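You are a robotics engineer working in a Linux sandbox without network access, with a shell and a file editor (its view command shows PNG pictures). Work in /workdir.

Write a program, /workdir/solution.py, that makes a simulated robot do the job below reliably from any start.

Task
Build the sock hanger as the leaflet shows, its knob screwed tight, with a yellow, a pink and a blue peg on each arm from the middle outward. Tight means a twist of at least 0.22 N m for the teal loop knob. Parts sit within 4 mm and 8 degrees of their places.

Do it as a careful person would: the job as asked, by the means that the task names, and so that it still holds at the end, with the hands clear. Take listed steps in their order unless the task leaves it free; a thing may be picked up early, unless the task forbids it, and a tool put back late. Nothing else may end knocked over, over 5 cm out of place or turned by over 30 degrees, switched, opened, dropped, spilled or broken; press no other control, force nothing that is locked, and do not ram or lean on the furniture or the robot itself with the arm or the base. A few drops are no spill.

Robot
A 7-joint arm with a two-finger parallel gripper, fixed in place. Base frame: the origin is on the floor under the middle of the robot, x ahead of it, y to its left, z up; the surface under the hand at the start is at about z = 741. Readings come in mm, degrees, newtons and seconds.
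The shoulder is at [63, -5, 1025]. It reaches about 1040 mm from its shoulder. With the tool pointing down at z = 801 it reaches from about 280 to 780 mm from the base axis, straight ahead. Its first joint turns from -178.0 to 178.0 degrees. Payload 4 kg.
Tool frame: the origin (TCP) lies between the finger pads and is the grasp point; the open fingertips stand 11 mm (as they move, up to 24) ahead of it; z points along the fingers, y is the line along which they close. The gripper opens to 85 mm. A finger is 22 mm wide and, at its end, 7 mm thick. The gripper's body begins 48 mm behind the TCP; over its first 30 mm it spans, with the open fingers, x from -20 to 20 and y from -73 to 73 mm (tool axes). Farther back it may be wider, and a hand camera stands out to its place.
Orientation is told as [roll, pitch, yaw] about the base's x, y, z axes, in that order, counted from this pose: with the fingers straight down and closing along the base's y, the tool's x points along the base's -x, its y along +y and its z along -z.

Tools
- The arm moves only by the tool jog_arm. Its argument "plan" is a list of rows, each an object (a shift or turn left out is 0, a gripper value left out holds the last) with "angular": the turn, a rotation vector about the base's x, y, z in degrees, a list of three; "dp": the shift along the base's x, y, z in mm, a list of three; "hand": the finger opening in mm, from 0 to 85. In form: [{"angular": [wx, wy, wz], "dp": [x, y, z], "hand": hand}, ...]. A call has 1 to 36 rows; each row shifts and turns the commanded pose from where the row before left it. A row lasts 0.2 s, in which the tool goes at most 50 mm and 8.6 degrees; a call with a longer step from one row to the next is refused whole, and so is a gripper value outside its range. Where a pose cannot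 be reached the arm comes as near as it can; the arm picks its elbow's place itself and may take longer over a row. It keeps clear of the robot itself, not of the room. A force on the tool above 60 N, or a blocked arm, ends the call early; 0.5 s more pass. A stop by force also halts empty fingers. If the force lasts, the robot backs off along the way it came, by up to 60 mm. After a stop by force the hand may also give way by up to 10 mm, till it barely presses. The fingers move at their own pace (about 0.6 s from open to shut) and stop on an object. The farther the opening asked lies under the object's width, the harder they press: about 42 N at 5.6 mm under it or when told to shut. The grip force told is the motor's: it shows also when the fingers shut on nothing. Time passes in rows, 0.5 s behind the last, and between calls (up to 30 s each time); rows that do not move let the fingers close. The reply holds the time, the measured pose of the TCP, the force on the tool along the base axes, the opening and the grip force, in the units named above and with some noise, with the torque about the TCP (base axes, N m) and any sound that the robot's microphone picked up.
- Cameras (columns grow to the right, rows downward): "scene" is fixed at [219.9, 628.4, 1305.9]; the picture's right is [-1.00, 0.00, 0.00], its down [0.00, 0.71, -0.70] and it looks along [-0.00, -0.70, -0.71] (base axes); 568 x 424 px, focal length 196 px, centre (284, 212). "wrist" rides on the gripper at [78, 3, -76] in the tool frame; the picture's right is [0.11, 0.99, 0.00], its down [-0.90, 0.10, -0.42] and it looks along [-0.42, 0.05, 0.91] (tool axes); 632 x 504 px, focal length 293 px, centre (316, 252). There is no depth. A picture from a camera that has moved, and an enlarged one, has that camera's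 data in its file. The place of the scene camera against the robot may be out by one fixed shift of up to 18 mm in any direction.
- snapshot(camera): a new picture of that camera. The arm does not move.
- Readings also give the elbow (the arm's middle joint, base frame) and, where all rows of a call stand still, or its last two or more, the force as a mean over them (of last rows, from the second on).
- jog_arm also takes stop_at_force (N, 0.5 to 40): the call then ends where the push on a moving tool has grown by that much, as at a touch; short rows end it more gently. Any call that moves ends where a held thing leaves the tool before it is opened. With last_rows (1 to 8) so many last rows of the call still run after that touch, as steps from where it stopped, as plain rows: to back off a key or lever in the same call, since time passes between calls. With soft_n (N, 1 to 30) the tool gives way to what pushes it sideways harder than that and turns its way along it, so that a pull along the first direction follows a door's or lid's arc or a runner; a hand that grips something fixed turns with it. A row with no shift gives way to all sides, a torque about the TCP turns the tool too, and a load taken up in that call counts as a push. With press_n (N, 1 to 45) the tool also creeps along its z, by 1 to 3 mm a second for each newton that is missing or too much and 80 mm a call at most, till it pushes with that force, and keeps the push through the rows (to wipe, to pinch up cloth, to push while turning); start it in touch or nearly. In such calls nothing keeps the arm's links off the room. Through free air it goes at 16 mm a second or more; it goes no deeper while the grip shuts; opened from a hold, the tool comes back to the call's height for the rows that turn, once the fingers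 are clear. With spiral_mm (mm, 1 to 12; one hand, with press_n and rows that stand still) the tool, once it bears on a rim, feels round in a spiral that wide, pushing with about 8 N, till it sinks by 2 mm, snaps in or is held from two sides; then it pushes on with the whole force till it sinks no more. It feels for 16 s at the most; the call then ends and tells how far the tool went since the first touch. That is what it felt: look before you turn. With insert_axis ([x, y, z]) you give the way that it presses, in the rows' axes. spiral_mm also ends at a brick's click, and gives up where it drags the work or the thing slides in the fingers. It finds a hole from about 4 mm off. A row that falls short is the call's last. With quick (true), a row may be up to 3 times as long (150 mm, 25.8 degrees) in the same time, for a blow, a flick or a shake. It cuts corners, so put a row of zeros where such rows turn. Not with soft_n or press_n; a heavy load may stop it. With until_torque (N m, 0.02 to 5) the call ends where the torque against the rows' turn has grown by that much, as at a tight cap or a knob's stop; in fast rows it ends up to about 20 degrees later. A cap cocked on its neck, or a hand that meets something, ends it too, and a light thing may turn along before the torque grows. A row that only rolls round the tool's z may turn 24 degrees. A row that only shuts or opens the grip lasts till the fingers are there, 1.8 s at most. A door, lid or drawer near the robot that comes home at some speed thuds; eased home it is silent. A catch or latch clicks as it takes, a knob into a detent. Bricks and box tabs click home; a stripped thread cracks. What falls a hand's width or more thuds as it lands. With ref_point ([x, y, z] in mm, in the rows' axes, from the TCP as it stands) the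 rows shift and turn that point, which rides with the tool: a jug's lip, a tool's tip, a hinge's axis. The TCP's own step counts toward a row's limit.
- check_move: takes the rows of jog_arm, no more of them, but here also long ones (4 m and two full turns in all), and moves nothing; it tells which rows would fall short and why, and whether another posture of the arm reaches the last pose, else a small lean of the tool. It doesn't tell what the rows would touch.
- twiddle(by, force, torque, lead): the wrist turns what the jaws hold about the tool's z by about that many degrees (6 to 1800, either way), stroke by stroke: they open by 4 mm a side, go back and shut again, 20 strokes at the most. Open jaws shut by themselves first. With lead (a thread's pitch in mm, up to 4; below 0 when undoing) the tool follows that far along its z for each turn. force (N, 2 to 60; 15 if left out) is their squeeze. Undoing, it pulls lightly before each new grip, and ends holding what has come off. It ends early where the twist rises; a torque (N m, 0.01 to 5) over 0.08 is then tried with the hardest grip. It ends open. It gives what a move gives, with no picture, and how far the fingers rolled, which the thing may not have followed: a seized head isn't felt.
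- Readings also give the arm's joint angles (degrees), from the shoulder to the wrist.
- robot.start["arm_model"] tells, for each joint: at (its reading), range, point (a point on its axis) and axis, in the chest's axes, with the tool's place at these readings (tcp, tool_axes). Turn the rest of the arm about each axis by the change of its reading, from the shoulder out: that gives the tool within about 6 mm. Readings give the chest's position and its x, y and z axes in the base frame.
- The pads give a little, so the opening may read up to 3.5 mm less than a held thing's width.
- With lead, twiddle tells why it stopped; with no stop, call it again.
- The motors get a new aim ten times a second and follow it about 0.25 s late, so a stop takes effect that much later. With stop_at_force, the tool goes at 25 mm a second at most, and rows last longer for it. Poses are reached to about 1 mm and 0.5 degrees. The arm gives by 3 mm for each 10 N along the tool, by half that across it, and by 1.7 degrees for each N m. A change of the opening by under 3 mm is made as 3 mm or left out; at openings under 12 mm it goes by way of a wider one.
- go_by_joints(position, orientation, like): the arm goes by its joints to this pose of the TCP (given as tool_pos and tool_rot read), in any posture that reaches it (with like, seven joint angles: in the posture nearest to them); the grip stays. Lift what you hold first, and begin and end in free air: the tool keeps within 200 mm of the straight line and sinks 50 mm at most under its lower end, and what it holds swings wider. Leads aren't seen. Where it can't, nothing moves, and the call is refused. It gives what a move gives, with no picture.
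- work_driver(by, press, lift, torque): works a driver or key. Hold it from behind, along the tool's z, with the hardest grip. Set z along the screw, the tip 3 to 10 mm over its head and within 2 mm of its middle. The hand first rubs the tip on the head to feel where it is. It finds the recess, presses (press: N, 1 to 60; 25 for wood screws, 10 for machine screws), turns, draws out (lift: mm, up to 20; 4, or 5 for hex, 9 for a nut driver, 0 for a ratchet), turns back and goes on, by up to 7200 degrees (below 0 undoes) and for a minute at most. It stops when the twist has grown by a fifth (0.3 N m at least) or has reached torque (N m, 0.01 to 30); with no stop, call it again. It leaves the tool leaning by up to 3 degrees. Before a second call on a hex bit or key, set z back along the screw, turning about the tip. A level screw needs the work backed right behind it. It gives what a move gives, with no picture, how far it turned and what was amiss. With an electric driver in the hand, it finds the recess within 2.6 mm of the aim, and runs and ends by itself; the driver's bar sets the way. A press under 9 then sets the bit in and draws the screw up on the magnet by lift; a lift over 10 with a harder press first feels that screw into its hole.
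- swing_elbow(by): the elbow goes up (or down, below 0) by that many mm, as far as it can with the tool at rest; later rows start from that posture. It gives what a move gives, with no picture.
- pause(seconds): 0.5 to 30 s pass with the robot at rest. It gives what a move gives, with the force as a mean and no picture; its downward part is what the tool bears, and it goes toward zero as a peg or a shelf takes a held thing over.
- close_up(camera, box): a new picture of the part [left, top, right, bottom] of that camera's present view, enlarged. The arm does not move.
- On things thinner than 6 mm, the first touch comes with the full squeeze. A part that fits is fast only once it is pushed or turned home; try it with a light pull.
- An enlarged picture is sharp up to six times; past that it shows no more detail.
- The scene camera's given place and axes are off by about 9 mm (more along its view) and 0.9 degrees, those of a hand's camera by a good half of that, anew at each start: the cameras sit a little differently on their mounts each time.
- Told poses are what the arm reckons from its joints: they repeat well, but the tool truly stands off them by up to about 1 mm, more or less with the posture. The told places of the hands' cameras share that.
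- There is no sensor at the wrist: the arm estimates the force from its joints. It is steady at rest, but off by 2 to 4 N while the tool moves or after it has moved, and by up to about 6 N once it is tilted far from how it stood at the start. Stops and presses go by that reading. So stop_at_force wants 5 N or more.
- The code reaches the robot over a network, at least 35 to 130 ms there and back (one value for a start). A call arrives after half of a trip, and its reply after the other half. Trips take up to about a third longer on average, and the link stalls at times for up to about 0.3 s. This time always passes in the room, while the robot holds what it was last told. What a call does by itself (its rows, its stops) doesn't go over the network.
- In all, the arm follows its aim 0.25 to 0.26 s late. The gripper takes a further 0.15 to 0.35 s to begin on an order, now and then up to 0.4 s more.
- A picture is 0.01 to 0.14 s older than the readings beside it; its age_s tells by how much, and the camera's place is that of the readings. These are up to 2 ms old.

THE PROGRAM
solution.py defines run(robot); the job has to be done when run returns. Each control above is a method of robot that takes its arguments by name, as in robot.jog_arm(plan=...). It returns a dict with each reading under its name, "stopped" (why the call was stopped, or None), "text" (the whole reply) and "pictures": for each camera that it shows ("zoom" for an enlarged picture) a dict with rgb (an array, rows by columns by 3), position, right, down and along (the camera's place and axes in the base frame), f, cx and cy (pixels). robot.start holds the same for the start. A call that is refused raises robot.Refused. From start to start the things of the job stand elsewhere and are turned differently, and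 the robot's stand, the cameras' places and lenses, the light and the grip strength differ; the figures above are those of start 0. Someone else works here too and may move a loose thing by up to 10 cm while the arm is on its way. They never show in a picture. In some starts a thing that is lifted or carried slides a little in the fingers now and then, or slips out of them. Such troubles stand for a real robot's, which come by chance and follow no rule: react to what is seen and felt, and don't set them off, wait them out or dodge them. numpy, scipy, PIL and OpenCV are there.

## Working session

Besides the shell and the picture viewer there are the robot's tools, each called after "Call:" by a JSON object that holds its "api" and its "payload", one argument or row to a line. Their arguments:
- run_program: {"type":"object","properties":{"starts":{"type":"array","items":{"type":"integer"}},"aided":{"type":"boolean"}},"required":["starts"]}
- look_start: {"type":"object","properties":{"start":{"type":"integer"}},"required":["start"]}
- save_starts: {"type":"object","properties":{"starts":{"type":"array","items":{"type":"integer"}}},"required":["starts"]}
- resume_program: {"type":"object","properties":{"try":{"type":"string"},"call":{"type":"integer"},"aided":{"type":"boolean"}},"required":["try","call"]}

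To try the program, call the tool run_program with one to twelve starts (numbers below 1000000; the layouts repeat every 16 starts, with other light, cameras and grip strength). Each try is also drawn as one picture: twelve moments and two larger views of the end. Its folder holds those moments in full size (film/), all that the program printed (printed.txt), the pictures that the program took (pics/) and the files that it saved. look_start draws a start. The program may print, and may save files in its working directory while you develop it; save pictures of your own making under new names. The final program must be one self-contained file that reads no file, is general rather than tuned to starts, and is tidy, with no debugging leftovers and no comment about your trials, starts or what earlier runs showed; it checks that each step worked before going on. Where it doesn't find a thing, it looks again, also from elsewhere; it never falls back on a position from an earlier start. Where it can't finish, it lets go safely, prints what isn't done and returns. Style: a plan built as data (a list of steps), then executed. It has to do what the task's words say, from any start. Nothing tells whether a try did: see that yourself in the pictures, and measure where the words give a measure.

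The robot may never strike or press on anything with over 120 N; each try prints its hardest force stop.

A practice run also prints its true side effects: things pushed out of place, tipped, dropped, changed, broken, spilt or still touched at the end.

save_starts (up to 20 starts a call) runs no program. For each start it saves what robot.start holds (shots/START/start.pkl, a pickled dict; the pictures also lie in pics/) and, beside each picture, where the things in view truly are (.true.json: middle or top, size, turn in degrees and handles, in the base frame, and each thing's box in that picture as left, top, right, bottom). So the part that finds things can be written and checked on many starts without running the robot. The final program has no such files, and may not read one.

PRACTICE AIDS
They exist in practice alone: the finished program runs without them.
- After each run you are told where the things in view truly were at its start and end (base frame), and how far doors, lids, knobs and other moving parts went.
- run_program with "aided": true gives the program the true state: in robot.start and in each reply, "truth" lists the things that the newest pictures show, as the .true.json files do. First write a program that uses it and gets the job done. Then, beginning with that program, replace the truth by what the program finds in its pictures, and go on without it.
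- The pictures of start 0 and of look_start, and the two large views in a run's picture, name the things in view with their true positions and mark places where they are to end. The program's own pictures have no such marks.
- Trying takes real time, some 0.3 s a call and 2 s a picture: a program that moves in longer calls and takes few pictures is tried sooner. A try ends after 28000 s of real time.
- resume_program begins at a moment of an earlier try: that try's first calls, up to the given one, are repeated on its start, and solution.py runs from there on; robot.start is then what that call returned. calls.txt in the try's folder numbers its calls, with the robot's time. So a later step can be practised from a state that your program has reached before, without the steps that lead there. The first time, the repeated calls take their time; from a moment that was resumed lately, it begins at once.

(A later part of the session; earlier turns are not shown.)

```bash
cd /workdir && cat src/65_planner.py src/15_kinds.py; cat dev/dv.py
```

```text
# ---------------------------------------------------------------- choosing grips

BACK = 55.0


@dataclass(eq=False)
class Goal:
    """The frame in which a part is to be let go, and the one in which it will come to rest."""
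    frame: np.ndarray
    settled: np.ndarray = None
    cost: float = 0.0


@dataclass(eq=False)
class Move:
    part: Thing
    grip: Grip
    goal: Goal = None
    cost: float = 0.0


class Planner:
    """Chooses grips that are in reach and clear of the surroundings at both ends of a move."""

    def __init__(self, reach, scene):
        self.reach, self.scene = reach, scene

    def lift_of(self, part):
        return self.scene.scale * SHANK_LENGTH + 8 if self.scene.hangs(part) else 44

    def free_way(self, tool, opening, *but):
        return (all(self.scene.clearance(hand_at(tool @ shift(z=-back), opening), *but) > 0.7 for back in (0, 25, BACK))
                and self.scene.clearance(self.reach.forearm(tool)) > 5)

    def play(self, part, grip):
        """The widest gap beside each finger with which the hand gets to that grip, or 0."""
        scene, tool = self.scene, part.frame @ grip.frame
        lifts = [shift(z=share * self.lift_of(part)) for share in (0, 0.5, 1)]
        if (any(scene.clearance(hand_at(lift @ tool, grip.width), part) < 0.7 for lift in lifts)
                or any(scene.clearance(part.at(lift @ part.frame), part, *scene.fixtures.values()) < -1.5 for lift in lifts[1:])
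                or part.clearance(hand_at(tool, grip.width + 14)) < 1):
            return 0
        return next((play for play in (10, 7, 5, 3.5, 2.5) if self.free_way(tool, grip.width + 3 * play, part)), 0)

    def drop(self, move):
        """How far over its goal the part must be let go for the fingers to stay clear."""
        def free(drop):
            return self.free_way(shift(z=drop) @ move.goal.frame @ grip.frame, grip.width + 12, move.part)

        grip = move.grip.closed
        return next(filter(free, (1, 2.5, 5, 8, 11))) if free(11) else np.inf

    def effort(self, tools):
        """The strain on the arm at each of a stack of frames; infinite where the wrist would meet the table."""
        strain = np.maximum(self.reach.strain(tools), self.reach.strain(shift(z=60) @ tools))
        body = np.vstack([solid.points for solid in hand_shape(0).extras])
        lowest = tools[:, 2, 3] + (tools[:, 2, :3] @ body.T).min(1)
        return np.where((tools[:, 2, 2] < 0.1) & (lowest > self.scene.table), strain, np.inf)

    def takings(self, part, grips):
        """Costs and grips with which the hand reaches the part from above."""
        tools = part.frame @ np.array([grip.frame for grip in grips])
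        return [(grip.cost + effort, grip) for grip, tool, effort in zip(grips, tools, self.effort(tools))
                if tool[2, 2] < -0.4 and effort < np.inf]

    def can_take(self, part):
        kind = self.scene.kinds[part.kind]
        return any(self.play(part, grip) for _, grip in self.takings(part, kind.grips + kind.holds))

    def puttings(self, part, grip, goals, cost=0.0):
        """Costs and moves that bring the part, so gripped, to goals within reach."""
        costs = cost + self.effort(np.reshape([goal.frame for goal in goals], (-1, 4, 4)) @ grip.closed.frame)
        moves = (Move(part, grip, goal, goal.cost + cost) for goal, cost in zip(goals, costs) if cost < np.inf)
        return [(move.cost, move) for move in moves]

    def choose(self, parts, goals, holds=(), onward=lambda goal: 0):
        """The easiest move of one of the parts to one of the goals, counting what comes after it, or None."""
        @functools.cache
        def squeeze(part, grip):
            play = self.play(part, grip)
            return (10 - play) / 6 if play else np.inf

        options = [option for part in parts for cost, grip in self.takings(part, [*self.scene.kinds[part.kind].grips, *holds])
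                   for option in self.puttings(part, grip, goals, cost)]
        return cheapest(options, lambda move: squeeze(move.part, move.grip), lambda move: onward(move.goal),
                        lambda move: self.drop(move) / 10)

    def redirect(self, move, goals):
        """The move with the same grip to the easiest of the goals, or None."""
        return cheapest(self.puttings(move.part, move.grip, goals), lambda other: self.drop(other) / 10)

    def flat_spots(self):
        """Points on the tray's floor, and the handiest ones on the table between the fixtures."""
        scene, spots = self.scene, []
        taken = np.vstack([carry(thing.frame, thing.shape.wire)[::3, :2] for thing in scene.things()])
        grid = np.array(list(itertools.product(*map(np.arange, taken.min(0), taken.max(0), (20, 20)))))
        room = np.minimum(cdist(grid, taken).min(1), 30 + scene.inland(grid))
        stretch = np.abs(np.linalg.norm(grid - self.reach.shoulder[:2], axis=1) - 550)
        for number in np.argsort(stretch / 4 - room):
            if room[number] > 55 and all(np.linalg.norm(grid[number] - spot[:2]) > 70 for spot in spots):
                spots.append(np.r_[grid[number], scene.table])
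        bays = ((WALL_NEAR + WALL_FAR) / 2, (WALL_FAR + MAT_LENGTH / 2) / 2)
        return spots[:5] + list(carry(scene.fixtures["tray"].frame, [(x, y, 0) for x in bays for y in (-60, 0, 60)]))

    def resting_places(self, part):
        """Goals on the tray and on the table where the part has room to lie."""
        def laid(lie, bridging):
            shape = Shape("teal", part.shape.solids[:1]) if bridging else part.shape
            return shift(*-carry(lie, shape.middle)[:2], 0.5 - carry(lie, shape.points)[:, 2].min()) @ lie

        def fits(frame):
            return tray.clearance(part.at(frame)) > 0.3 and scene.clearance(part.at(shift(z=8) @ frame), part, tray) > 8

        scene, kind, tray, goals = self.scene, self.scene.kinds[part.kind], self.scene.fixtures["tray"], []
        flats = [shift(*spot) @ turn(z=bearing(tray.frame[:3, 0]) + yaw) for spot in self.flat_spots() for yaw in range(0, 360, 30)]
        bridges = [tray.frame @ shift(*scene.scale * np.array([(WALL_NEAR + WALL_FAR) / 2, y, WALL_HEIGHT]))
                   @ turn(z=way + skew) @ shift(-7) for y in (-60, -20, 20, 60) for way in (0, 180) for skew in (0, -20, 20)]
        for lie in kind.lies:
            spin = min((turn(z=spin) for spin in kind.spins), key=lambda spin: round(angle((lie.released @ spin)[2, :3], part.frame[2, :3]) / 9))
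            released, settled = (laid(way @ spin, lie.bridging) for way in (lie.released, lie.settled))
            goals += [Goal(base @ released, base @ settled, lie.cost) for base in (bridges if lie.bridging else flats)
                      if fits(base @ released) and (not lie.bridging or fits(base @ settled))]
        return goals

    def stops(self, part):
        """All goals at which the part can be left: its resting places, and for a peg the rack's vacant hooks."""
        scene, rack = self.scene, self.scene.fixtures["rack"]
        return self.resting_places(part) + [Goal(hook @ turn(z=spin), hook) for hook in scene.hooks(rack) for spin in (0, 180)
                                            if part.kind in PEGS and scene.clearance(part.at(hook), part, rack) > 3]

    def without(self, *parts):
        """A planner for the scene as it will be once these loose parts are gone."""
        scene = copy.copy(self.scene)
        scene.loose, scene.hanger = [part for part in scene.loose if part not in parts], dict(scene.hanger)
        return Planner(self.reach, scene)

    def stopover(self, part, goals, later=None):
        """The first move of the shortest chain that brings the part to one of the goals, or None.

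        The moves after the first are made in the scene of the planner later.
        """
        @functools.cache
        def onward(stop, stops_left):
            if stops_left:
                better = [other for other in stops if other.cost < max(stop.cost, 4)]
                move = later.choose([part.at(stop.settled)], better, safe, lambda other: onward(other, stops_left - 1))
            else:
                move = later.choose([part.at(stop.settled)], goals)
            return np.inf if move is None else 0 if stops_left else move.cost / 2

        later, stops, holds = (later or self).without(part), self.stops(part), self.scene.kinds[part.kind].holds
        safe = [hold for hold in holds if hold.cost < CHANCY]
        moves = (self.choose([part], stops, first, functools.partial(onward, stops_left=count))
                 for first, count in itertools.product((safe, holds), range(3)))
        return next(filter(None, moves), None)

    def carrying(self, handle, site):
        """The grip on that part of the hanger by which it can be carried to the site, or None."""
        def room(share):
            frame = shift(*share * (site - here)[:3, 3]) @ here @ turn(z=share * turn_between(here, site)[2])
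            return min(other.clearance(thing) for thing in scene.hanger_at(frame) for other in others)

        scene, here = self.scene, self.scene.stand.frame
        others = scene.things(*scene.hanger.values(), *scene.on_foot())
        if min(map(room, np.linspace(0.2, 1, 5))) < min(8, room(0) - 0.5):
            return None
        options = [(cost + self.reach.strain(site @ inverse(here) @ handle.frame @ grip.frame), grip)
                   for cost, grip in self.takings(handle, scene.kinds[handle.kind].grips) if grip.frame[2, 2] < -0.9]
        return cheapest(options, lambda grip: 0 if self.free_way(handle.frame @ grip.frame, 85, handle) else np.inf)

    def sidestep(self, handle, parts, goals):
        """A site near by for the hanger, with which one of the parts can be brought to its goal, or None."""
        scene, here = self.scene, self.scene.stand.frame
        for offset, yaw in itertools.product([np.zeros(3), *circle(45, 0, 8), *circle(90, 0, 12)], (0, -20, 20, -40, 40)):
            site = shift(*offset) @ here @ turn(z=yaw)
            if scene.inland(site[:3, 3]) > 45 and self.carrying(handle, site):
                way, later = site @ inverse(here), self.without(*scene.on_foot())
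                later.scene.hanger = dict(zip(scene.hanger, scene.hanger_at(site)))
                aims = [Goal(way @ goal.frame) for goal in goals]
                freed = filter(later.can_take, (part.at(way @ part.frame) if part in scene.on_foot() else part for part in parts))
                if any(later.choose([part], aims) or later.stopover(part, aims) for part in freed):
                    return site
        return None
# ---------------------------------------------------------------- the kit

PEGS = ("yellow peg", "pink peg", "blue peg")
BOTH_WAYS = (0, -12, 12, -24, 24, -35, 35, -45, 45)
FEW_WAYS = (0, -24, 24, -45, 45)
STEEP = (35, 45, 53)
ALL_ROUND = tuple(range(0, 360, 15))
CHANCY = 12.0


@dataclass(eq=False)
class Grip:
    """The tool's frame in a part's frame; a part that is met askew turns into a square grip as the fingers close."""
    frame: np.ndarray
    width: float
    cost: float
    square: "Grip" = None

    @property
    def closed(self):
        return self.square or self


def grips(floor, width, tilts, cost=0.0):
    """Grips from above that close along the y of the frame floor, reach down to its origin and lean about that y."""
    found = []
    for tilt, flip in itertools.product(tilts, (0, 180)):
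        corner = 11 * np.sin(np.radians(tilt))
        frame = floor @ shift(corner, 0, abs(corner)) @ turn(y=-tilt) @ turn(z=flip) @ DOWN @ shift(z=-fingertip(width))
        found.append(Grip(frame, width, cost + (tilt / 45) ** 2))
    return found


def askew(squares, pivot, breadth, skews, yielding=True):
    """The grips turned both ways about the z of the frame pivot, on a part whose faces at the pads are that broad."""
    return [Grip(pivot @ turn(z=way) @ inverse(pivot) @ grip.frame,
                 grip.width * np.cos(np.radians(skew)) + breadth * np.sin(np.radians(skew)),
                 grip.cost + skew / 10 + CHANCY * (skew > 25), grip if yielding else None)
            for grip in squares for skew in skews for way in (-skew, skew)]


def end_on(grip):
    """Whether, with the tool at this frame of a peg, the camera looks along the shank."""
    return angle(carry(grip, ROUGH_CAMERA), UP) < 25


@dataclass
class Lie:
    """How a part is turned as it is let go and once it has settled; an arm may bridge the tray's walls."""
    released: np.ndarray
    settled: np.ndarray
    cost: float = 0.0
    bridging: bool = False


@dataclass
class Kind:
    """A sort of thing.

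    Each rest is a way it may be found lying, with the height of its middle over the table;
    twins are poses that look much the same, and spins the turns about its z that change nothing.
    Grips are firm enough for mounting it, holds only for laying it down anew in one of its lies.
    Pushes are ways for the shut fingers to bear on its top, and rolls ways for it to turn between them.
    """
    shape: Shape
    rests: list = field(default_factory=list)
    yaw_step: int = 180
    twins: list = field(default_factory=list)
    spins: tuple = (0,)
    grips: list = field(default_factory=list)
    holds: list = field(default_factory=list)
    lies: list = field(default_factory=list)
    pushes: list = field(default_factory=list)
    rolls: tuple = (turn(),)


def pushes_on(height):
    return [push for spin in (0, 90) for push in grips(turn(z=spin) @ shift(z=height), 0, BOTH_WAYS)]


def stand_kind(scale):
    return Kind(stand_shape(scale), grips=[
        grip for spin in (45, 135) for grip in grips(turn(z=spin) @ shift(z=-16), 2 * scale * HUB_RADIUS, (0, -12, 12))])


def arm_kind(scale):
    width, height = scale * BAR_WIDTH, scale * BAR_HEIGHT
    firm, holds = grips(shift(14, 0, 1.5), width, (0, -12, 12, -24, 24)), []
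    faces = [(shift(z=-3), width, 0)] + [(shift(z=height / 2) @ turn(x=side) @ shift(z=-6), height, 1) for side in (-90, 90)]
    undersides = [(shift(z=height - spare) @ turn(x=180), width, cost) for spare, cost in ((1.5, 0), (4.5, 2))]
    for floor, across, cost in faces:
        for x in (32, 45, 60, 80, 105) if across == width else (32, 45, 60):
            firm += grips(shift(x) @ floor, across, BOTH_WAYS, cost + x / 60)
    edges = [(floor @ shift(z=9), across, 2) for floor, across, _ in faces[1:]]
    for x, (floor, across, cost) in itertools.product((35, 65, 105), faces + undersides + edges):
        squares = grips(shift(x) @ floor, across, (0, -20, 20, -40, 40), cost + x / 60)
        cants = (10, 16, 21) if across == width else (15, 25, 35) if cost > 1 else (45, 55)
        holds += squares + askew(squares, shift(z=height / 2) @ turn(y=90), width + height - across, cants, across < width)
    for grip in firm:
        camera_faces_away_from_hub = grip.frame[0, 0] > 0
        grip.cost += 3 * camera_faces_away_from_hub
    from_below = [shift(z=z) @ turn(x=180) for z in (-3, -10)]
    from_aside = [shift(z=z) @ turn(x=side) @ shift(z=-9) for z in (-10, -17) for side in (-90, 90)]
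    for floor in from_below + from_aside:
        holds += grips(floor @ turn(z=90), scale * TENON_LENGTH, (*BOTH_WAYS, -53, 53), 1)
    for floor in from_below:
        holds += grips(floor, scale * TENON_WIDTH, (*BOTH_WAYS, -53, 53), 3)
    slope = turn(y=np.degrees(np.arctan(TENON_DEPTH / BAR_END)))
    lies = ([Lie(turn(x=roll), turn(), abs(roll) / 15, True) for roll in (0, -25, 25, -40, 40, -55, 55)]
            + [Lie(lie, lie, cost) for lie, cost in ((slope, 0.5), (turn(x=-90), 5), (turn(x=90), 5), (turn(x=180), 12))])
    bar, slots = (shift(scale * x, 0, height / 2) for x in (BAR_MIDDLE, SLOT_FIRST + SLOT_PITCH))
    twins = [bar @ turn(*axis) @ inverse(bar) for axis in 180 * np.eye(3)]
    twins += [slots @ turn(z=180) @ inverse(slots), shift(scale * SLOT_PITCH), shift(-scale * SLOT_PITCH)]
    return Kind(arm_shape(scale), [(turn(), 30), (turn(y=12), 10), (turn(x=90), 18), (turn(x=-90), 18), (turn(x=180), 22)],
                5, twins, (0,), firm, holds, lies, pushes_on(height),
                tuple(bar @ turn(x=roll) @ inverse(bar) for roll in range(-24, 25, 8)))


def cover_kind(scale):
    firm = [grip for spin in ALL_ROUND for z, cost in ((-2, 0), (1.5, 1.5))
            for grip in grips(turn(z=spin) @ shift(z=z), 2 * scale * COVER_RADIUS, (0, 12, 24, 30, 40, *STEEP), cost)]
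    return Kind(cover_shape(scale), [(turn(), 21), (turn(), 8)], 180, [], ALL_ROUND, firm, [], [Lie(turn(), turn())])


def knob_kind(scale):
    width, length = 2 * scale * KNOB_RADIUS, scale * (LOOP_HEIGHT + LOOP_RADIUS + LOOP_WIRE)
    lying, firm, holds = turn(y=90), [], []
    for spin in ALL_ROUND:
        firm += grips(turn(z=spin) @ shift(z=4), width, (0, 12, 24))
        for z, cost in ((2, 0), (6, 0.5)):
            firm += grips(turn(z=spin) @ shift(-5, 0, z), width, STEEP, cost)
        holds += grips(turn(z=spin) @ shift(-5, 0, 10), width, (*STEEP, 62), 2)
        for past, z, cost in ((10, 10, 0), (4, 10, 1.5), (4, 16, 2)):
            holds += grips(turn(z=spin) @ shift(past, 0, z) @ inverse(lying), width, BOTH_WAYS, cost)
        floor = turn(z=spin) @ shift(10, 0, 10) @ inverse(lying)
        holds += askew(grips(floor, width, FEW_WAYS, CHANCY), floor, scale * KNOB_HEIGHT + 12, (20,))
        for past, aside in ((9, 0), (4, 0), (4, -6), (4, 6)):
            holds += grips(turn(z=spin) @ shift(past, aside, length / 2) @ inverse(lying) @ turn(z=90), length, (0,), 2 + abs(aside) / 6)
    return Kind(knob_shape(scale), [(turn(), 28)] + [(lying @ turn(z=a), 22) for a in (0, 60, 120)], 15,
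                [turn(z=a) for a in (36, 72, 108, 144)], ALL_ROUND, firm, holds, [Lie(turn(), turn()), Lie(lying, lying, 2)],
                rolls=tuple(turn(z=spin) for spin in range(0, 180, 15)))


def peg_kind(scale, colour):
    thickness, width, length = scale * HEAD_THICKNESS, scale * HEAD_WIDTH, scale * (HEAD_HEIGHT + SHANK_LENGTH)
    lying = turn(y=90)
    firm = grips(turn(z=90) @ shift(z=2.5), thickness, BOTH_WAYS) + grips(shift(z=2.5), width, BOTH_WAYS, 1)
    for spin in (0, 180):
        firm += grips(turn(z=spin + 90) @ shift(-8, 0, 0), thickness, STEEP, 2)
        firm += grips(turn(z=spin) @ shift(-12, 0, -7.5), width, (35, 45), 2)
        for side, across, down in ((0, width, 4), (90, thickness, 6)):
            firm += grips(turn(z=spin + side) @ shift(down, 0, HEAD_HEIGHT / 2) @ inverse(lying), across, (*BOTH_WAYS, -53, 53), 4)
    for grip in firm:
        grip.cost += end_on(grip.frame) * (7 if grip.width == width else 1.5)
    holds = grips(shift(z=-scale * WAIST_DEPTH - 6) @ turn(y=180), scale * JAW_WIDTH, (*BOTH_WAYS, -53, 53), 5)
    for floor in (turn(z=spin) @ shift(4) @ inverse(lying) for spin in (0, 180)):
        waist, ends = shift(z=-scale * WAIST_DEPTH) @ floor, shift(z=scale * HEAD_HEIGHT - length / 2) @ floor @ turn(z=90)
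        holds += grips(waist, scale * JAW_WIDTH, BOTH_WAYS, 5) + grips(ends, length, (*BOTH_WAYS, -6, 6), 6)
        holds += askew(grips(waist, scale * JAW_WIDTH, FEW_WAYS, 7), waist, 36, (15, 30, 45))
        holds += askew(grips(ends, length, FEW_WAYS, CHANCY), ends, 38, (12,))
    lies = [Lie(lie, lie, 3) for way in (-1, 1) for lie in (turn(y=90 * way), turn(x=82 * way))]
    return Kind(peg_shape(scale, colour), [(lying, 10), (turn(), 36), (turn(y=180), 36)], 10, [turn(z=90)], (0, 180),
                firm, holds, lies, pushes_on(scale * HEAD_HEIGHT))


def kinds_of(scale):
    return {"tray": Kind(tray_shape(scale), [(turn(), MAT_HEIGHT)], 4), "rack": Kind(rack_shape(scale)),
            "stand": stand_kind(scale), "arm": arm_kind(scale), "cover": cover_kind(scale), "knob": knob_kind(scale),
            **{name: peg_kind(scale, name.split()[0]) for name in PEGS}}
import sys,pickle,glob,json,os
sys.path.insert(0,'/workdir/dev')
os.system('python3 /workdir/dev/build.py')
import sol
from sol import *
from mont import mont
np.set_printoptions(linewidth=200,suppress=True,precision=2)
def draw(view,things,others=(),col=(0,0,255)):
    im=np.clip(view.rgb[:,:,::-1],0,255).astype(np.uint8).copy()
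    for t in things:
        eye=carry(inverse(t.frame),view.eye); per=view.focus/np.linalg.norm(eye-t.shape.middle)
        p,a,o=contour(t.shape,eye,max(.5,5/per)); P=carry(t.frame,p); k=view.shows(P,others)
        for u,kk in zip(view.project(P),k):
            if abs(u).max()<3000: cv2.circle(im,(int(u[0]*16),int(u[1]*16)),14,col if kk else (255,128,0),-1,cv2.LINE_AA,4)
        u=view.project(t.middle)
        if abs(u).max()<3000: cv2.putText(im,'%.2f'%t.quality,(int(u[0]),int(u[1])),0,.5,(255,255,255),1)
    return im
def desc(T): return np.r_[T[:3,3],Rotation.from_matrix(T[:3,:3]).as_euler('xyz',degrees=True)].round(2)
def toolof(r): return pose(Rotation.from_euler('xyz',r['tool_rot'],degrees=True).as_matrix()@np.diag([-1.,1,-1]),r['tool_pos'])
from scipy.spatial import cKDTree
def fit_dims(names,cases,rounds=4,reach=1.0,verbose=True):
    """cases: (make(), frame, views)"""
    x0=np.array([getattr(sol,n) for n in names],float); x=x0.copy(); frames=[c[1] for c in cases]
    def setp(x):
        for n,v in zip(names,x): setattr(sol,n,float(v))
    for it in range(rounds):
        setp(x); H=np.eye(len(x))/4; g=(x-x0)/4; allr=[]
        for ci,(make,_,views) in enumerate(cases):
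            t=fit(Thing('x',make(),frames[ci]),views,reach=1.5); frames[ci]=t.frame
            obs=[]
            for v in views:
                e=find_edges(t,v,reach if it<rounds-1 else reach/2); C=carry(inverse(v.frame)@t.frame,e.points); C=C-e.planes*(C*e.planes).sum(1)[:,None]; k=e.weights>.5; obs.append(C[k]/C[k,2:])
            def res(shape,m):
                out=[]
                for k,(v,o) in enumerate(zip(views,obs)):
                    F=shift(*(m[3+3*k:6+3*k] if k else (0,0,0)))@t.frame@nudge(m); M=inverse(v.frame)@F
                    p,a,_=contour(shape,inverse(M)[:3,3],.25); C=carry(M,p); A=a@M[:3,:3].T
                    j=cKDTree(C[:,:2]/C[:,2:]).query(o[:,:2])[1]; out.append(((o*C[j,2:]-C[j])*A[j]).sum(1))
                return np.concatenate(out)
            n=3+3*len(views); sh=make(); r=res(sh,np.zeros(n)); allr.append(r)
            Jp=np.array([(res(sh,.02*np.eye(n)[i])-r)/.02 for i in range(n)]).T; Jx=[]
            for i in range(len(x)):
                setp(x+.02*np.eye(len(x))[i]); Jx.append((res(make(),np.zeros(n))-r)/.02)
            setp(x); Jx=np.array(Jx).T
            tol=[.5,.3,.15,.1,.1,.1,.1][it]
            w=(1/(1+(r/tol)**2)**2/.2**2)*(abs(Jx).max(1)<3)*(abs(Jp).max(1)<4)
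            Hp=Jp.T@(Jp*w[:,None])+np.diag(np.r_[np.full(6,.01),np.full(n-6,1/.09)]); B=Jx.T@(Jp*w[:,None])
            H+=Jx.T@(Jx*w[:,None])-B@np.linalg.solve(Hp,B.T); g+=Jx.T@(r*w)-B@np.linalg.solve(Hp,Jp.T@(r*w))
        x=x-np.linalg.solve(H,g)
    setp(x); sd=np.sqrt(np.diag(np.linalg.inv(H)))
    print(', '.join('%s=%.2f(%.2f)'%a for a in zip(names,x,sd)),'| med',np.median(abs(np.concatenate(allr))).round(3))
    return [fit(Thing('x',c[0](),f),c[2],reach=1) for c,f in zip(cases,frames)]
class Log:
    def __init__(s,d):
        if isinstance(d,int): d=glob.glob('/workdir/runs/%03d_*'%d)[0]
        s.d=d; s.L=pickle.load(open(d+'/log.pkl','rb')); s.files={}
        fs=sorted(glob.glob(d+'/pics/*.png'),key=lambda f:int(os.path.basename(f).split('_')[0]))
        fs=[f for f in fs if not os.path.basename(f).startswith('000_')]
        s.pics=[i for i,(n,kw,r) in enumerate(s.L) if i and r['pictures']]
        s.files=dict(zip(s.pics,fs[-len(s.pics):] if len(fs)-len(s.pics) in (1,2) else fs))
    def pic(s,i):
        p=dict(list(s.L[i][2]['pictures'].values())[0]); p['rgb']=cv2.imread(s.files[i])[:,:,::-1].copy(); return p
    def reading(s,i):
        while 'tool_pos' not in s.L[i][2]: i-=1
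        return s.L[i][2]
    def view(s,i,fix=np.eye(4),bal=(1,1,1)):
        v=View(s.pic(i),fix,bal); r=s.reading(i); v.tool=toolof(r); v.blockers=[Thing('fingers',finger_shape(round(r['opening'])),v.tool)]; return v
def surveys():
    cal=pickle.load(open('/workdir/dev/cal.pkl','rb'))
    for d,(fix,hub,scale) in cal.items():
        L=Log(d); vs=[L.view(i,fix) for i in L.pics[7:13]]
        w=colours_at(carry(hub,scale*np.vstack([circle(35,1.5),circle(35,-146),circle(55,-146)])),vs+[L.view(i,fix) for i in L.pics[1:4]],[Thing('s',stand_shape(scale),hub)]); L.nw=(w.max(1)<248).sum(); w=np.median(w[w.max(1)<248],0); bal=w.mean()/w
        L.V=[L.view(i,fix,bal) for i in L.pics[:15]]; L.hub=hub; L.scale=scale; L.table=hub[2,3]-HUB_HEIGHT*scale; L.T=L.L[0][2]['truth']; L.n=int(d.split('start')[1]); L.white=w
        yield L
class End(BaseException): pass
class Replay:
    class Refused(Exception): pass
    def __init__(s,d,stop=None): s.log=Log(d); s.i=0; s.start=s.log.L[0][2]; s.stop=stop or len(s.log.L)-1
    def __getattr__(s,name):
        def call(**kw):
            s.i+=1
            if s.i>s.stop or s.log.L[s.i][0]!=name: raise End(s.i)
            r=dict(s.log.L[s.i][2])
            if 'refused' in r: raise s.Refused(r['refused'])
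            if r['pictures']: r['pictures']={list(r['pictures'])[0]:s.log.pic(s.i)}
            return r
        return call
def hsv(c): return cv2.cvtColor(np.float32(c).reshape(1,-1,3),cv2.COLOR_RGB2HSV)[0]*[1,100,1]
def state(d,call=None):
    """scout with the last state saved at or before call"""
    d=d if '/' in d else '/workdir/runs/'+d
    ns=sorted(int(os.path.basename(f)[5:-4]) for f in glob.glob(d+'/state[0-9]*.pkl')); n=max(k for k in ns if call is None or k<=call)
    R=Replay(d); R.i=0
    while R.log.L[R.i+1][0]!='snapshot': R.i+=1
    arm=Arm(R); sc=Scene(); L=R.log; arm.reading=L.reading(call or n)
    arm.fix,arm.balance,s,sc.table,(fx,lo,bu),held=pickle.load(open(d+'/state%d.pkl'%n,'rb')); sc.scale=s; sc.kinds=kinds_of(s)
    def mk(k,f): return Thing(k,stand_shape(s) if k=='stand' else foot_shape(s) if k=='foot' else post_shape(s) if k=='post' else leaflet_shape() if k=='leaflet' else sc.kinds[k].shape,f)
    sc.fixtures={n:mk(k,f) for n,k,f in fx}; sc.loose=[mk(k,f) for n,k,f in lo]; sc.hanger={n:mk(k,f) for n,k,f in bu}; arm.held=held and mk(*held)
    sc.fixtures['post']=mk('post',sc.fixtures['tray'].frame)
    for k,t in (pickle.load(open(d+'/tints.pkl','rb')) if os.path.exists(d+'/tints.pkl') else {}).items(): sc.kinds[k].shape.tint=t
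    S=Scout(Pilot(arm,sc)); S.L=L; S.v=lambda i:L.view(i,arm.fix,arm.balance); return S
def zoomed(view,things,others=(),reach=None,size=560,margin=12):
    """crop round things, with model contour and found edges"""
    p=view.project(np.vstack([t.points for t in things])); p=np.clip(p,0,view.size); a=p.min(0)-margin; n=(np.ptp(p,axis=0)+2*margin).max(); k=size/n
    im=cv2.warpAffine(np.clip(view.rgb[:,:,::-1],0,255).astype(np.uint8),np.float32([[k,0,-a[0]*k],[0,k,-a[1]*k]]),(size,size),flags=cv2.INTER_CUBIC)
    for t in things:
        e=find_edges(t,view,reach or 1,[o for o in (*others,*things) if o is not t]); P=carry(t.frame,e.points); m=e.misses(inverse(view.frame)@t.frame)
        Q=P-(e.planes@view.frame[:3,:3].T)*m[:,None]
        for u,q,w in zip((view.project(P)-a)*k,(view.project(Q)-a)*k,e.weights):
            cv2.circle(im,(int(u[0]*16),int(u[1]*16)),18,(0,0,255),-1,cv2.LINE_AA,4)
            if reach and w>.3: cv2.circle(im,(int(q[0]*16),int(q[1]*16)),18,(0,255,0) if w>.8 else (255,0,0),-1,cv2.LINE_AA,4)
    cv2.putText(im,' '.join('%.2f'%t.quality for t in things[:4]),(5,20),0,.6,(0,255,255),2)
    return im
```

```bash
cd /workdir && sh dev/f.sh 031_start88 585 660 | cut -c1-220; cat dev/f.sh
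```

```text
[589] hanger [-0.5 -0.6 0. -0. 0. 0.1] 0.76
[591] held [ 0.2 -1.7 0.8 0.8 -0.1 0. ] 0.88 12.20 
[591] host [ 0.2 0.3 -0.8 -0.1 -0. -0.8] 1.00
[593] held [ 0. -0.7 0.7 0.5 0.1 0. ] 0.76 12.20 
[593] host [-0.1 -0.2 -0.6 -0.1 -0.1 0.1] 1.00
[600] pressed 1 7.48 8.17
[601] down 1 [-0.1 -0.2 2.7 -0.1 -0. 0.3] [-0.07 -0.91 5.11]
[604] sighting pink peg on arm 3 [ 0.5 -1.9 2.7 -1.3 0.1 179.9] 0.98
[607] hanger [-0.4 -0.7 0. -0. 0. 0.2] 0.64
[612] sighting pink peg on arm 3 [ -0.2 -4. 1.9 -1.9 -0.8 179.6] 0.82
[612] push home pink peg 1.93
[616] hanger [ 0.6 0.1 -0. -0. 0. -0.1] 0.81
[622] pressed 3 3.46 8.87
[627] hanger [-0.3 -0.2 -0. -0. 0. -0. ] 0.78
[632] sighting pink peg on arm 3 [ 0.1 -3.4 1.6 0.6 0.8 -0.3] 0.83
[632] push home pink peg 1.61
[636] hanger [ 0. 0.2 -0. -0. 0. 0. ] 0.81
[643] pressed 4 3.26 9.49
[648] hanger [-0.2 -0.1 -0. -0. 0. -0. ] 0.80
[653] sighting pink peg on arm 3 [ 0. -3.1 1.6 0.6 0.7 -0.1] 0.83
[653] Trying again to hang a pink peg in each middle slot, as the pink peg on arm 3 is not in its place.
[656] hanger [ 0.2 0.3 -0. 0. 0. -0.1] 0.77
awk -F'[][]' -v a=$2 -v b=$3 '$2>=a && $2<=b' runs/$1/out.txt | grep -v "righted\|entered\|SAVED\|tint\|by joints" | sed -E 's/ +/ /g' | cut -c1-150
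```

```bash
cd /workdir && cat src/40_arm.py src/50_pilot.py
```

```text
# ---------------------------------------------------------------- the arm

EMPTY = 4.0
GIVE = 0.3
EASINGS = np.array([shift(20 * out) @ turn(8 * side, 8 * lean)
                    for out, side, lean in sorted(itertools.product(range(-4, 5), repeat=3), key=np.linalg.norm)])


def tool_frame(reading):
    return pose(Rotation.from_euler("xyz", reading["tool_rot"], degrees=True).as_matrix(), reading["tool_pos"]) @ DOWN


def lean_and_spin(frame):
    """Splits a tool orientation into a spin about the vertical and a lean away from it."""
    lean = swing(-UP, frame[:3, 2])
    return turn_between(np.eye(4), lean), bearing((inverse(lean) @ frame @ DOWN)[:3, 0])


class Reach:
    """An elbow-up model of the arm, for judging poses before the robot is asked."""

    def __init__(self, start):
        model = start["arm_model"]
        base, shoulder, _, elbow, _, wrist, _ = np.array(model["point"])
        self.shoulder = np.array([base[0], base[1], shoulder[2]]) + start["chest position"]
        self.upper = np.linalg.norm(elbow - shoulder)
        self.fore = np.linalg.norm(wrist - elbow)
        self.hand = np.linalg.norm(model["tcp"] - wrist)
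        self.missed = []

    def wrist(self, frames):
        return frames[..., :3, 3] - self.hand * frames[..., :3, 2] - self.shoulder

    def outward(self, point):
        return unit((point - self.shoulder) * (1, 1, 0))

    def joints(self, frames):
        """The seven joint angles for a frame or for each of a stack of frames."""
        wrist = self.wrist(frames)
        x, y, z = np.split(wrist, 3, axis=-1)
        bend = np.arccos(np.clip((x * x + y * y + z * z - self.upper ** 2 - self.fore ** 2) / (2 * self.upper * self.fore), -1, 1))
        pitch = np.arctan2(np.hypot(x, y), z) + np.arctan2(self.upper * np.sin(bend), self.fore + self.upper * np.cos(bend))
        out = unit(wrist * (1, 1, 0))
        forearm = np.stack([out * np.cos(pitch) - UP * np.sin(pitch), np.cross(UP, out), out * np.sin(pitch) + UP * np.cos(pitch)], -2)
        rest = (forearm @ frames[..., :3, :3])[..., None, :, :]
        return np.degrees(np.concatenate([
            np.arctan2(y, x), pitch - bend, 0 * bend, bend, -np.arctan2(rest[..., 1, 2], rest[..., 0, 2]),
            np.arccos(np.clip(rest[..., 2, 2], -1, 1)), np.arctan2(rest[..., 2, 1], rest[..., 2, 0])], -1))

    def strain(self, frames):
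        """Zero for a comfortable pose, infinite beyond the joints' ends; it grows toward them and toward missed goals."""
        bend, twist, flex, roll = np.moveaxis(self.joints(frames), -1, 0)[3:]
        shares = np.array([(36 - bend) / 20, (bend - 122) / 18, (abs(twist) - 70) / 50,
                           (35 - flex) / 20, (flex - 102) / 11, (abs(roll) - 140) / 32])
        apart = (np.linalg.norm((self.wrist(frames) - self.wrist(goal))[..., :2], axis=-1) for goal in self.missed)
        return np.where(shares > 1, np.inf, np.maximum(shares, 0) ** 2).sum(0) + sum(3 * np.exp(-far / 80) for far in apart)

    def forearm(self, frame):
        heading, pitch, _, bend = self.joints(frame)[:4]
        return Thing("forearm", FOREARM, shift(*self.shoulder + self.wrist(frame)) @ turn(z=heading) @ turn(y=pitch + bend))

    def eased(self, frame):
        """The frame, shifted and leant as little as brings it within the joints' range."""
        base = shift(*frame[:3, 3]) @ turn(z=bearing(self.wrist(frame)))
        frames = base @ EASINGS @ inverse(base) @ frame
        return frames[np.argmax(self.strain(frames) < np.inf)]

    def drawn_in(self, frame):
        """The frame, moved level toward the shoulder as far as the arm's length demands."""
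        wrist = self.wrist(frame)
        excess = np.hypot(*wrist[:2]) - np.sqrt((0.99 * (self.upper + self.fore)) ** 2 - wrist[2] ** 2)
        return shift(*(-max(excess, 0) * unit(wrist * (1, 1, 0)))) @ frame

    def winding(self, frame, joints):
        """The tool's spin, counted with the full turn that these joint angles stand for."""
        rough = bearing(self.wrist(frame)) + 0.7 * joints[4] + joints[6] - 180
        return rough + wrap(lean_and_spin(frame)[1] - rough)

    def line(self, start, goal, spin=None, step=40.0):
        """Frames, one a row, from start to goal; spin is the turn about the vertical on the way."""
        (lean, first), (last_lean, last) = lean_and_spin(start), lean_and_spin(goal)
        spin = wrap(last - first) if spin is None else spin
        rows = int(max(gap(start, goal)[0] / step, (abs(spin) + np.linalg.norm(last_lean - lean)) / 8)) + 1
        return [shift(*(start[:3, 3] + share * (goal - start)[:3, 3])) @ turn(*(lean + share * (last_lean - lean)))
                @ turn(z=first + share * spin) @ DOWN for share in np.arange(1, rows + 1) / rows]


class Arm:
    """The robot's controls in terms of frames, and its wrist camera."""

    def __init__(self, robot):
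        self.robot = robot
        self.reading = robot.start
        self.held = None
        self.strength = 0.0
        self.reach = Reach(robot.start)
        self.lens = View(robot.snapshot(camera="wrist")["pictures"]["wrist"])
        self.mount = inverse(self.frame) @ self.lens.told
        self.fix = np.eye(4)
        self.balance = np.ones(3)

    @property
    def frame(self):
        return tool_frame(self.reading)

    @property
    def opening(self):
        return self.reading["opening"]

    @property
    def force(self):
        return np.array(self.reading.get("mean force", self.reading["ft_force"]))

    @property
    def twist(self):
        return self.reading["wrist_torque"][2]

    @property
    def wound_up(self):
        """Whether the elbow has drifted far to one side."""
        return abs(self.reading["joint angles"][2]) > 40

    def load(self, frame):
        """What the fingers hold, as a list, with the tool at that frame."""
        return [self.held.at(frame @ self.held.frame)] if self.held else []

    def do(self, control, **arguments):
        try:
            self.reading = getattr(self.robot, control)(**arguments)
        except self.robot.Refused as refusal:
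            raise Trouble(f"{control} was refused: {refusal}") from None
        if self.held and self.opening < EMPTY:
            lost, self.held = self.held, None
            raise Trouble(f"the {lost.kind} slipped out of the fingers")
        return self.reading

    def rows(self, frames):
        rows, here = [], self.frame
        for frame in frames:
            distance, degrees = gap(here, frame)
            parts = int(max(distance / 49, degrees / 8.5)) + 1
            rows += parts * [{"dp": ((frame - here)[:3, 3] / parts).tolist(),
                              "angular": (turn_between(here, frame) / parts).tolist()}]
            here = frame
        return rows

    def follow(self, frames, **options):
        """Goes through the frames and settles; gives the reason if the robot stopped short."""
        rows = self.rows(frames) + [{}, {}]
        for first in range(0, len(rows), 36):
            if self.do("jog_arm", plan=rows[first:first + 36], **options)["stopped"]:
                break
        return self.reading["stopped"]

    def slide(self, goal, step=40.0, **options):
        return self.follow(self.reach.line(self.frame, goal, step=step), **options)

    def creep(self, goal, force=7.0):
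        """Moves slowly to the goal; tells whether it got there without meeting anything."""
        way, free = unit((goal - self.frame)[:3, 3]), self.force
        for _ in range(2):
            if not self.slide(goal, 5, stop_at_force=force):
                return True
            note("  creep stop", gap(self.frame, goal), free, self.force, self.reading["ft_force"])  #D
            if (free - self.force) @ way > 0.7 * force:
                break
        return False

    def stir(self, radius):
        """Feels round in a level spiral, keeping the push that the hand has, and ends in its middle."""
        turns = np.linspace(0, 3, 31)[1:]
        self.follow([shift(*carry(turn(z=360 * done), (radius * min(1, done / 2), 0, 0))) @ self.frame for done in turns]
                    + [self.frame])

    def press(self, floor, free):
        """Pushes down, at most to the floor, then takes the push off; tells whether it met a firm stop."""
        push = 0.0
        for _ in range(40):
            height = self.frame[2, 3]
            self.follow([shift(z=-1.2) @ self.frame])
            push, sunk = (self.force - free)[2], height - self.frame[2, 3]
            if push > 16 or (push > 8 and sunk < 0.6) or self.frame[2, 3] < floor:
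                break
        note("  pressed", _, self.frame[2, 3] - floor, push)  #D
        self.follow([shift(z=GIVE * push) @ self.frame])
        return push > 4

    def wring(self, width):
        """Grips, turns clockwise till that gets hard or pries the fingers apart, and opens; gives the twist that they bore.

        The torque reading drifts as the arm moves, so the twist is its change on letting go.
        """
        free = self.twist
        self.grip(0)
        self.strength = self.reading["grasp_force"]
        for _ in range(8):
            if self.twist - free > 0.38 or abs(self.opening - width) > 3:
                break
            self.follow([self.frame @ turn(z=3)])
        loaded, opening = self.twist, self.opening
        note("  wring", _, free, loaded, self.opening, self.strength)  #D
        self.grip(max(opening, width) + 10)
        if opening < width - 3:
            raise Trouble("the fingers have lost the knob")
        return loaded - self.twist

    def spin_to(self, goal):
        """The turn about the vertical that leads to the goal within the wrist's range."""
        return self.reach.winding(goal, self.reach.joints(goal)) - self.reach.winding(self.frame, self.reading["joint angles"])

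    def by_joints(self, goal):
        """Goes to the goal, if the robot finds a way, and ends with the elbow up."""
        orientation = Rotation.from_matrix((goal @ DOWN)[:3, :3]).as_euler("xyz", degrees=True)
        with contextlib.suppress(self.robot.Refused):
            self.reading = self.robot.go_by_joints(position=goal[:3, 3].tolist(), orientation=orientation.tolist(),
                                                   like=self.reach.joints(goal).tolist())
        note("  by joints", self.reading["joint angles"], self.reach.joints(goal), REC.log[-1][2].get("refused"))  #D

    def grip(self, opening):
        self.do("jog_arm", plan=[{"hand": float(np.clip(opening, 0, 85))}, {}, {}])

    def vantage(self, frame):
        """The camera of the whole picture with the tool at that frame."""
        view = copy.copy(self.lens)
        view.frame = frame @ self.mount @ self.fix
        view.blockers = [Thing("fingers", finger_shape(round(self.opening)), frame)] + self.load(frame)
        return view

    def look(self, points=None, margin=8.0):
        """A picture, enlarged to the given points with a margin in mm round them."""
        whole = self.vantage(self.frame)
        middle, size = whole.size / 2, whole.size
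        if points is not None:
            pixels = np.clip(whole.project(points), 0, whole.size)
            border = margin * whole.focus / max(carry(inverse(whole.frame), points)[:, 2].min(), 80)
            size = whole.size * np.clip(((np.ptp(pixels, axis=0) + 2 * border) / whole.size).max(), 1 / 6, 1)
            middle = np.clip((pixels.min(0) + pixels.max(0)) / 2, size / 2, whole.size - size / 2)
        corners = np.r_[middle - size / 2, middle + size / 2].round().astype(int).tolist()
        view = View(self.robot.close_up(camera="wrist", box=corners)["pictures"]["zoom"], self.fix, self.balance)
        view.tool = view.told @ inverse(self.mount)
        view.blockers = self.vantage(view.tool).blockers
        return view
# ---------------------------------------------------------------- getting about

CRUISE, HEADROOM = 255.0, 80.0


class Pilot:
    """Takes the hand, and what it holds, through the scene without touching anything."""

    def __init__(self, arm, scene):
        self.arm, self.scene, self.reach = arm, scene, arm.reach

    def moving(self, frame):
        return [hand_at(frame, self.arm.opening)] + self.arm.load(frame)

    def room(self, frame):
        return min(self.scene.clearance(thing) for thing in (*self.moving(frame), self.reach.forearm(frame)))

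    def path(self, *corners, spin=None):
        legs = (self.reach.line(start, end, spin) for start, end in zip(corners, corners[1:]))
        return [corners[0]] + [self.reach.drawn_in(frame) for frame in itertools.chain(*legs)]

    def risk(self, frames):
        """Zero for a way that is easy on the joints and keeps well clear, infinite for one that may touch."""
        ends = [(frame[:3, 3], self.room(frame)) for frame in (frames[0], frames[-1])]
        squeeze = 0
        for frame in itertools.chain(*(self.reach.line(a, b, step=14) for a, b in zip(frames, frames[1:]))):
            room = self.room(frame)
            needed, wished = (min(most, *(there - 2 + slope * np.linalg.norm(frame[:3, 3] - end) for end, there in ends))
                              for most, slope in ((4, 0.01), (22, 0.2)))
            if room < needed:
                return np.inf
            squeeze = max(squeeze, wished - room)
        return squeeze / 8 + 2 * any(self.reach.strain(frame) == np.inf for frame in frames[3:])

    def safest(self, paths):
        path = cheapest([(rank / 14, frames) for rank, frames in enumerate(paths)], self.risk)
        if not path:
            self.reach.missed.append(paths[0][0])
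            raise Trouble("there is no clear way for the hand")
        return path

    def climb(self, start):
        """The way from a frame up to where all that moves is higher than the hanger."""
        rise = self.scene.table + CRUISE - min(thing.bottom for thing in self.moving(start))
        if rise < 5:
            return [start]
        heading = bearing(-start[:3, 2])
        steps = [np.zeros(3), -50 * start[:3, 2]]
        steps += [carry(turn(z=heading + side), (length, 0, 5)) for length in (45, 90, 145, 18)
                  for side in sorted(range(-135, 181, 45), key=abs)]
        return self.safest([self.path(start, shift(*step) @ start, self.reach.eased(shift(*step[:2], max(rise, step[2])) @ start))
                            for step in steps])

    def near(self, goal):
        distance, degrees = gap(self.arm.frame, goal)
        return distance < 15 and degrees < 4

    def go(self, frames, strict=True):
        if len(frames) > 1:
            stopped = self.arm.follow(frames[1:])
            if stopped or (strict and not self.near(frames[-1])):
                self.reach.missed.append(frames[-1])
                if self.arm.wound_up:
                    self.arm.do("swing_elbow", by=200)
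                raise Trouble(f"the arm does not get where it is sent ({stopped or 'it falls short'})")

    def rise(self):
        self.go(self.climb(self.arm.frame))

    def hover(self, goal):
        """Goes to a safe height over the goal; by the joints, high up, if the straight way winds the arm up."""
        self.rise()
        start, end = self.arm.frame, self.climb(goal)[-1]
        spin, paths = self.arm.spin_to(end), []
        for extra in (0, 40, 80, 130, 180):
            up, over = (self.reach.drawn_in(shift(z=extra) @ frame) for frame in (start, end))
            paths.append(self.path(start, up)[:-1] + self.path(up, over, spin=spin) + self.path(over, end)[1:])
        self.go(self.safest(paths), strict=False)
        if self.arm.wound_up or not self.near(end):
            self.go(self.path(self.arm.frame, shift(z=HEADROOM) @ self.arm.frame), strict=False)
            self.arm.by_joints(self.reach.drawn_in(shift(z=HEADROOM) @ end))
            self.go(self.path(self.arm.frame, end))

    def travel(self, goal):
        descent = self.climb(goal)[::-1]
        distance, degrees = gap(self.arm.frame, descent[0])
        if distance > 5 or degrees > 2:
            self.hover(goal)
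        self.go(descent)

    def viewpoints(self, middle, distance, spins):
        """Tool frames whose camera has the point in the clear part of its picture."""
        sights = [unit(np.array([-0.17, aside, 1])) for aside in ((0, -0.5, 0.5) if self.arm.held else (0,))]
        for lean, side, spin, sight in itertools.product(range(-30, 61, 15), range(-40, 41, 20), spins, sights):
            frame = turn(z=bearing(self.reach.outward(middle))) @ turn(side, -lean) @ turn(z=spin) @ DOWN
            yield shift(*middle - carry(frame, distance * sight + self.arm.mount[:3, 3])) @ frame, carry(frame, sight)

    def look_at(self, points, distance, earlier=(), spins=range(60, 301, 30), but=()):
        """Takes a picture of the points, from another side than the earlier views."""
        middle, options = points.mean(0), []
        for frame, sight in self.viewpoints(middle, distance, spins):
            cost = 2 * self.reach.strain(frame) + (angle(sight, -UP) / 35) ** 2
            if cost < np.inf:
                cost += gap(self.arm.frame, frame)[0] / 500 + abs(self.arm.spin_to(frame)) / 250
                cost += sum(4 * np.exp(-(angle(sight, middle - view.eye) / 24) ** 2) for view in earlier)
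                options.append((cost, frame))

        def hidden(frame):
            if self.room(frame) < 20:
                return np.inf
            return 6 * np.mean(~self.arm.vantage(frame).shows(points, self.scene.things(*but)))

        frame = cheapest(options, hidden)
        if frame is None:
            raise Trouble("the camera cannot get a view")
        self.travel(frame)
        return self.arm.look(points)


def cheapest(options, *surcharges):
    """The option, of (cost, option) pairs, that costs about least with its slow-to-reckon surcharges."""
    to_beat, choice = np.inf, None
    for cost, option in sorted(options, key=lambda pair: pair[0]):
        for surcharge in surcharges:
            if cost < to_beat:
                cost += surcharge(option)
        if cost < to_beat:
            to_beat, choice = cost - 0.12, option
    return choice
```

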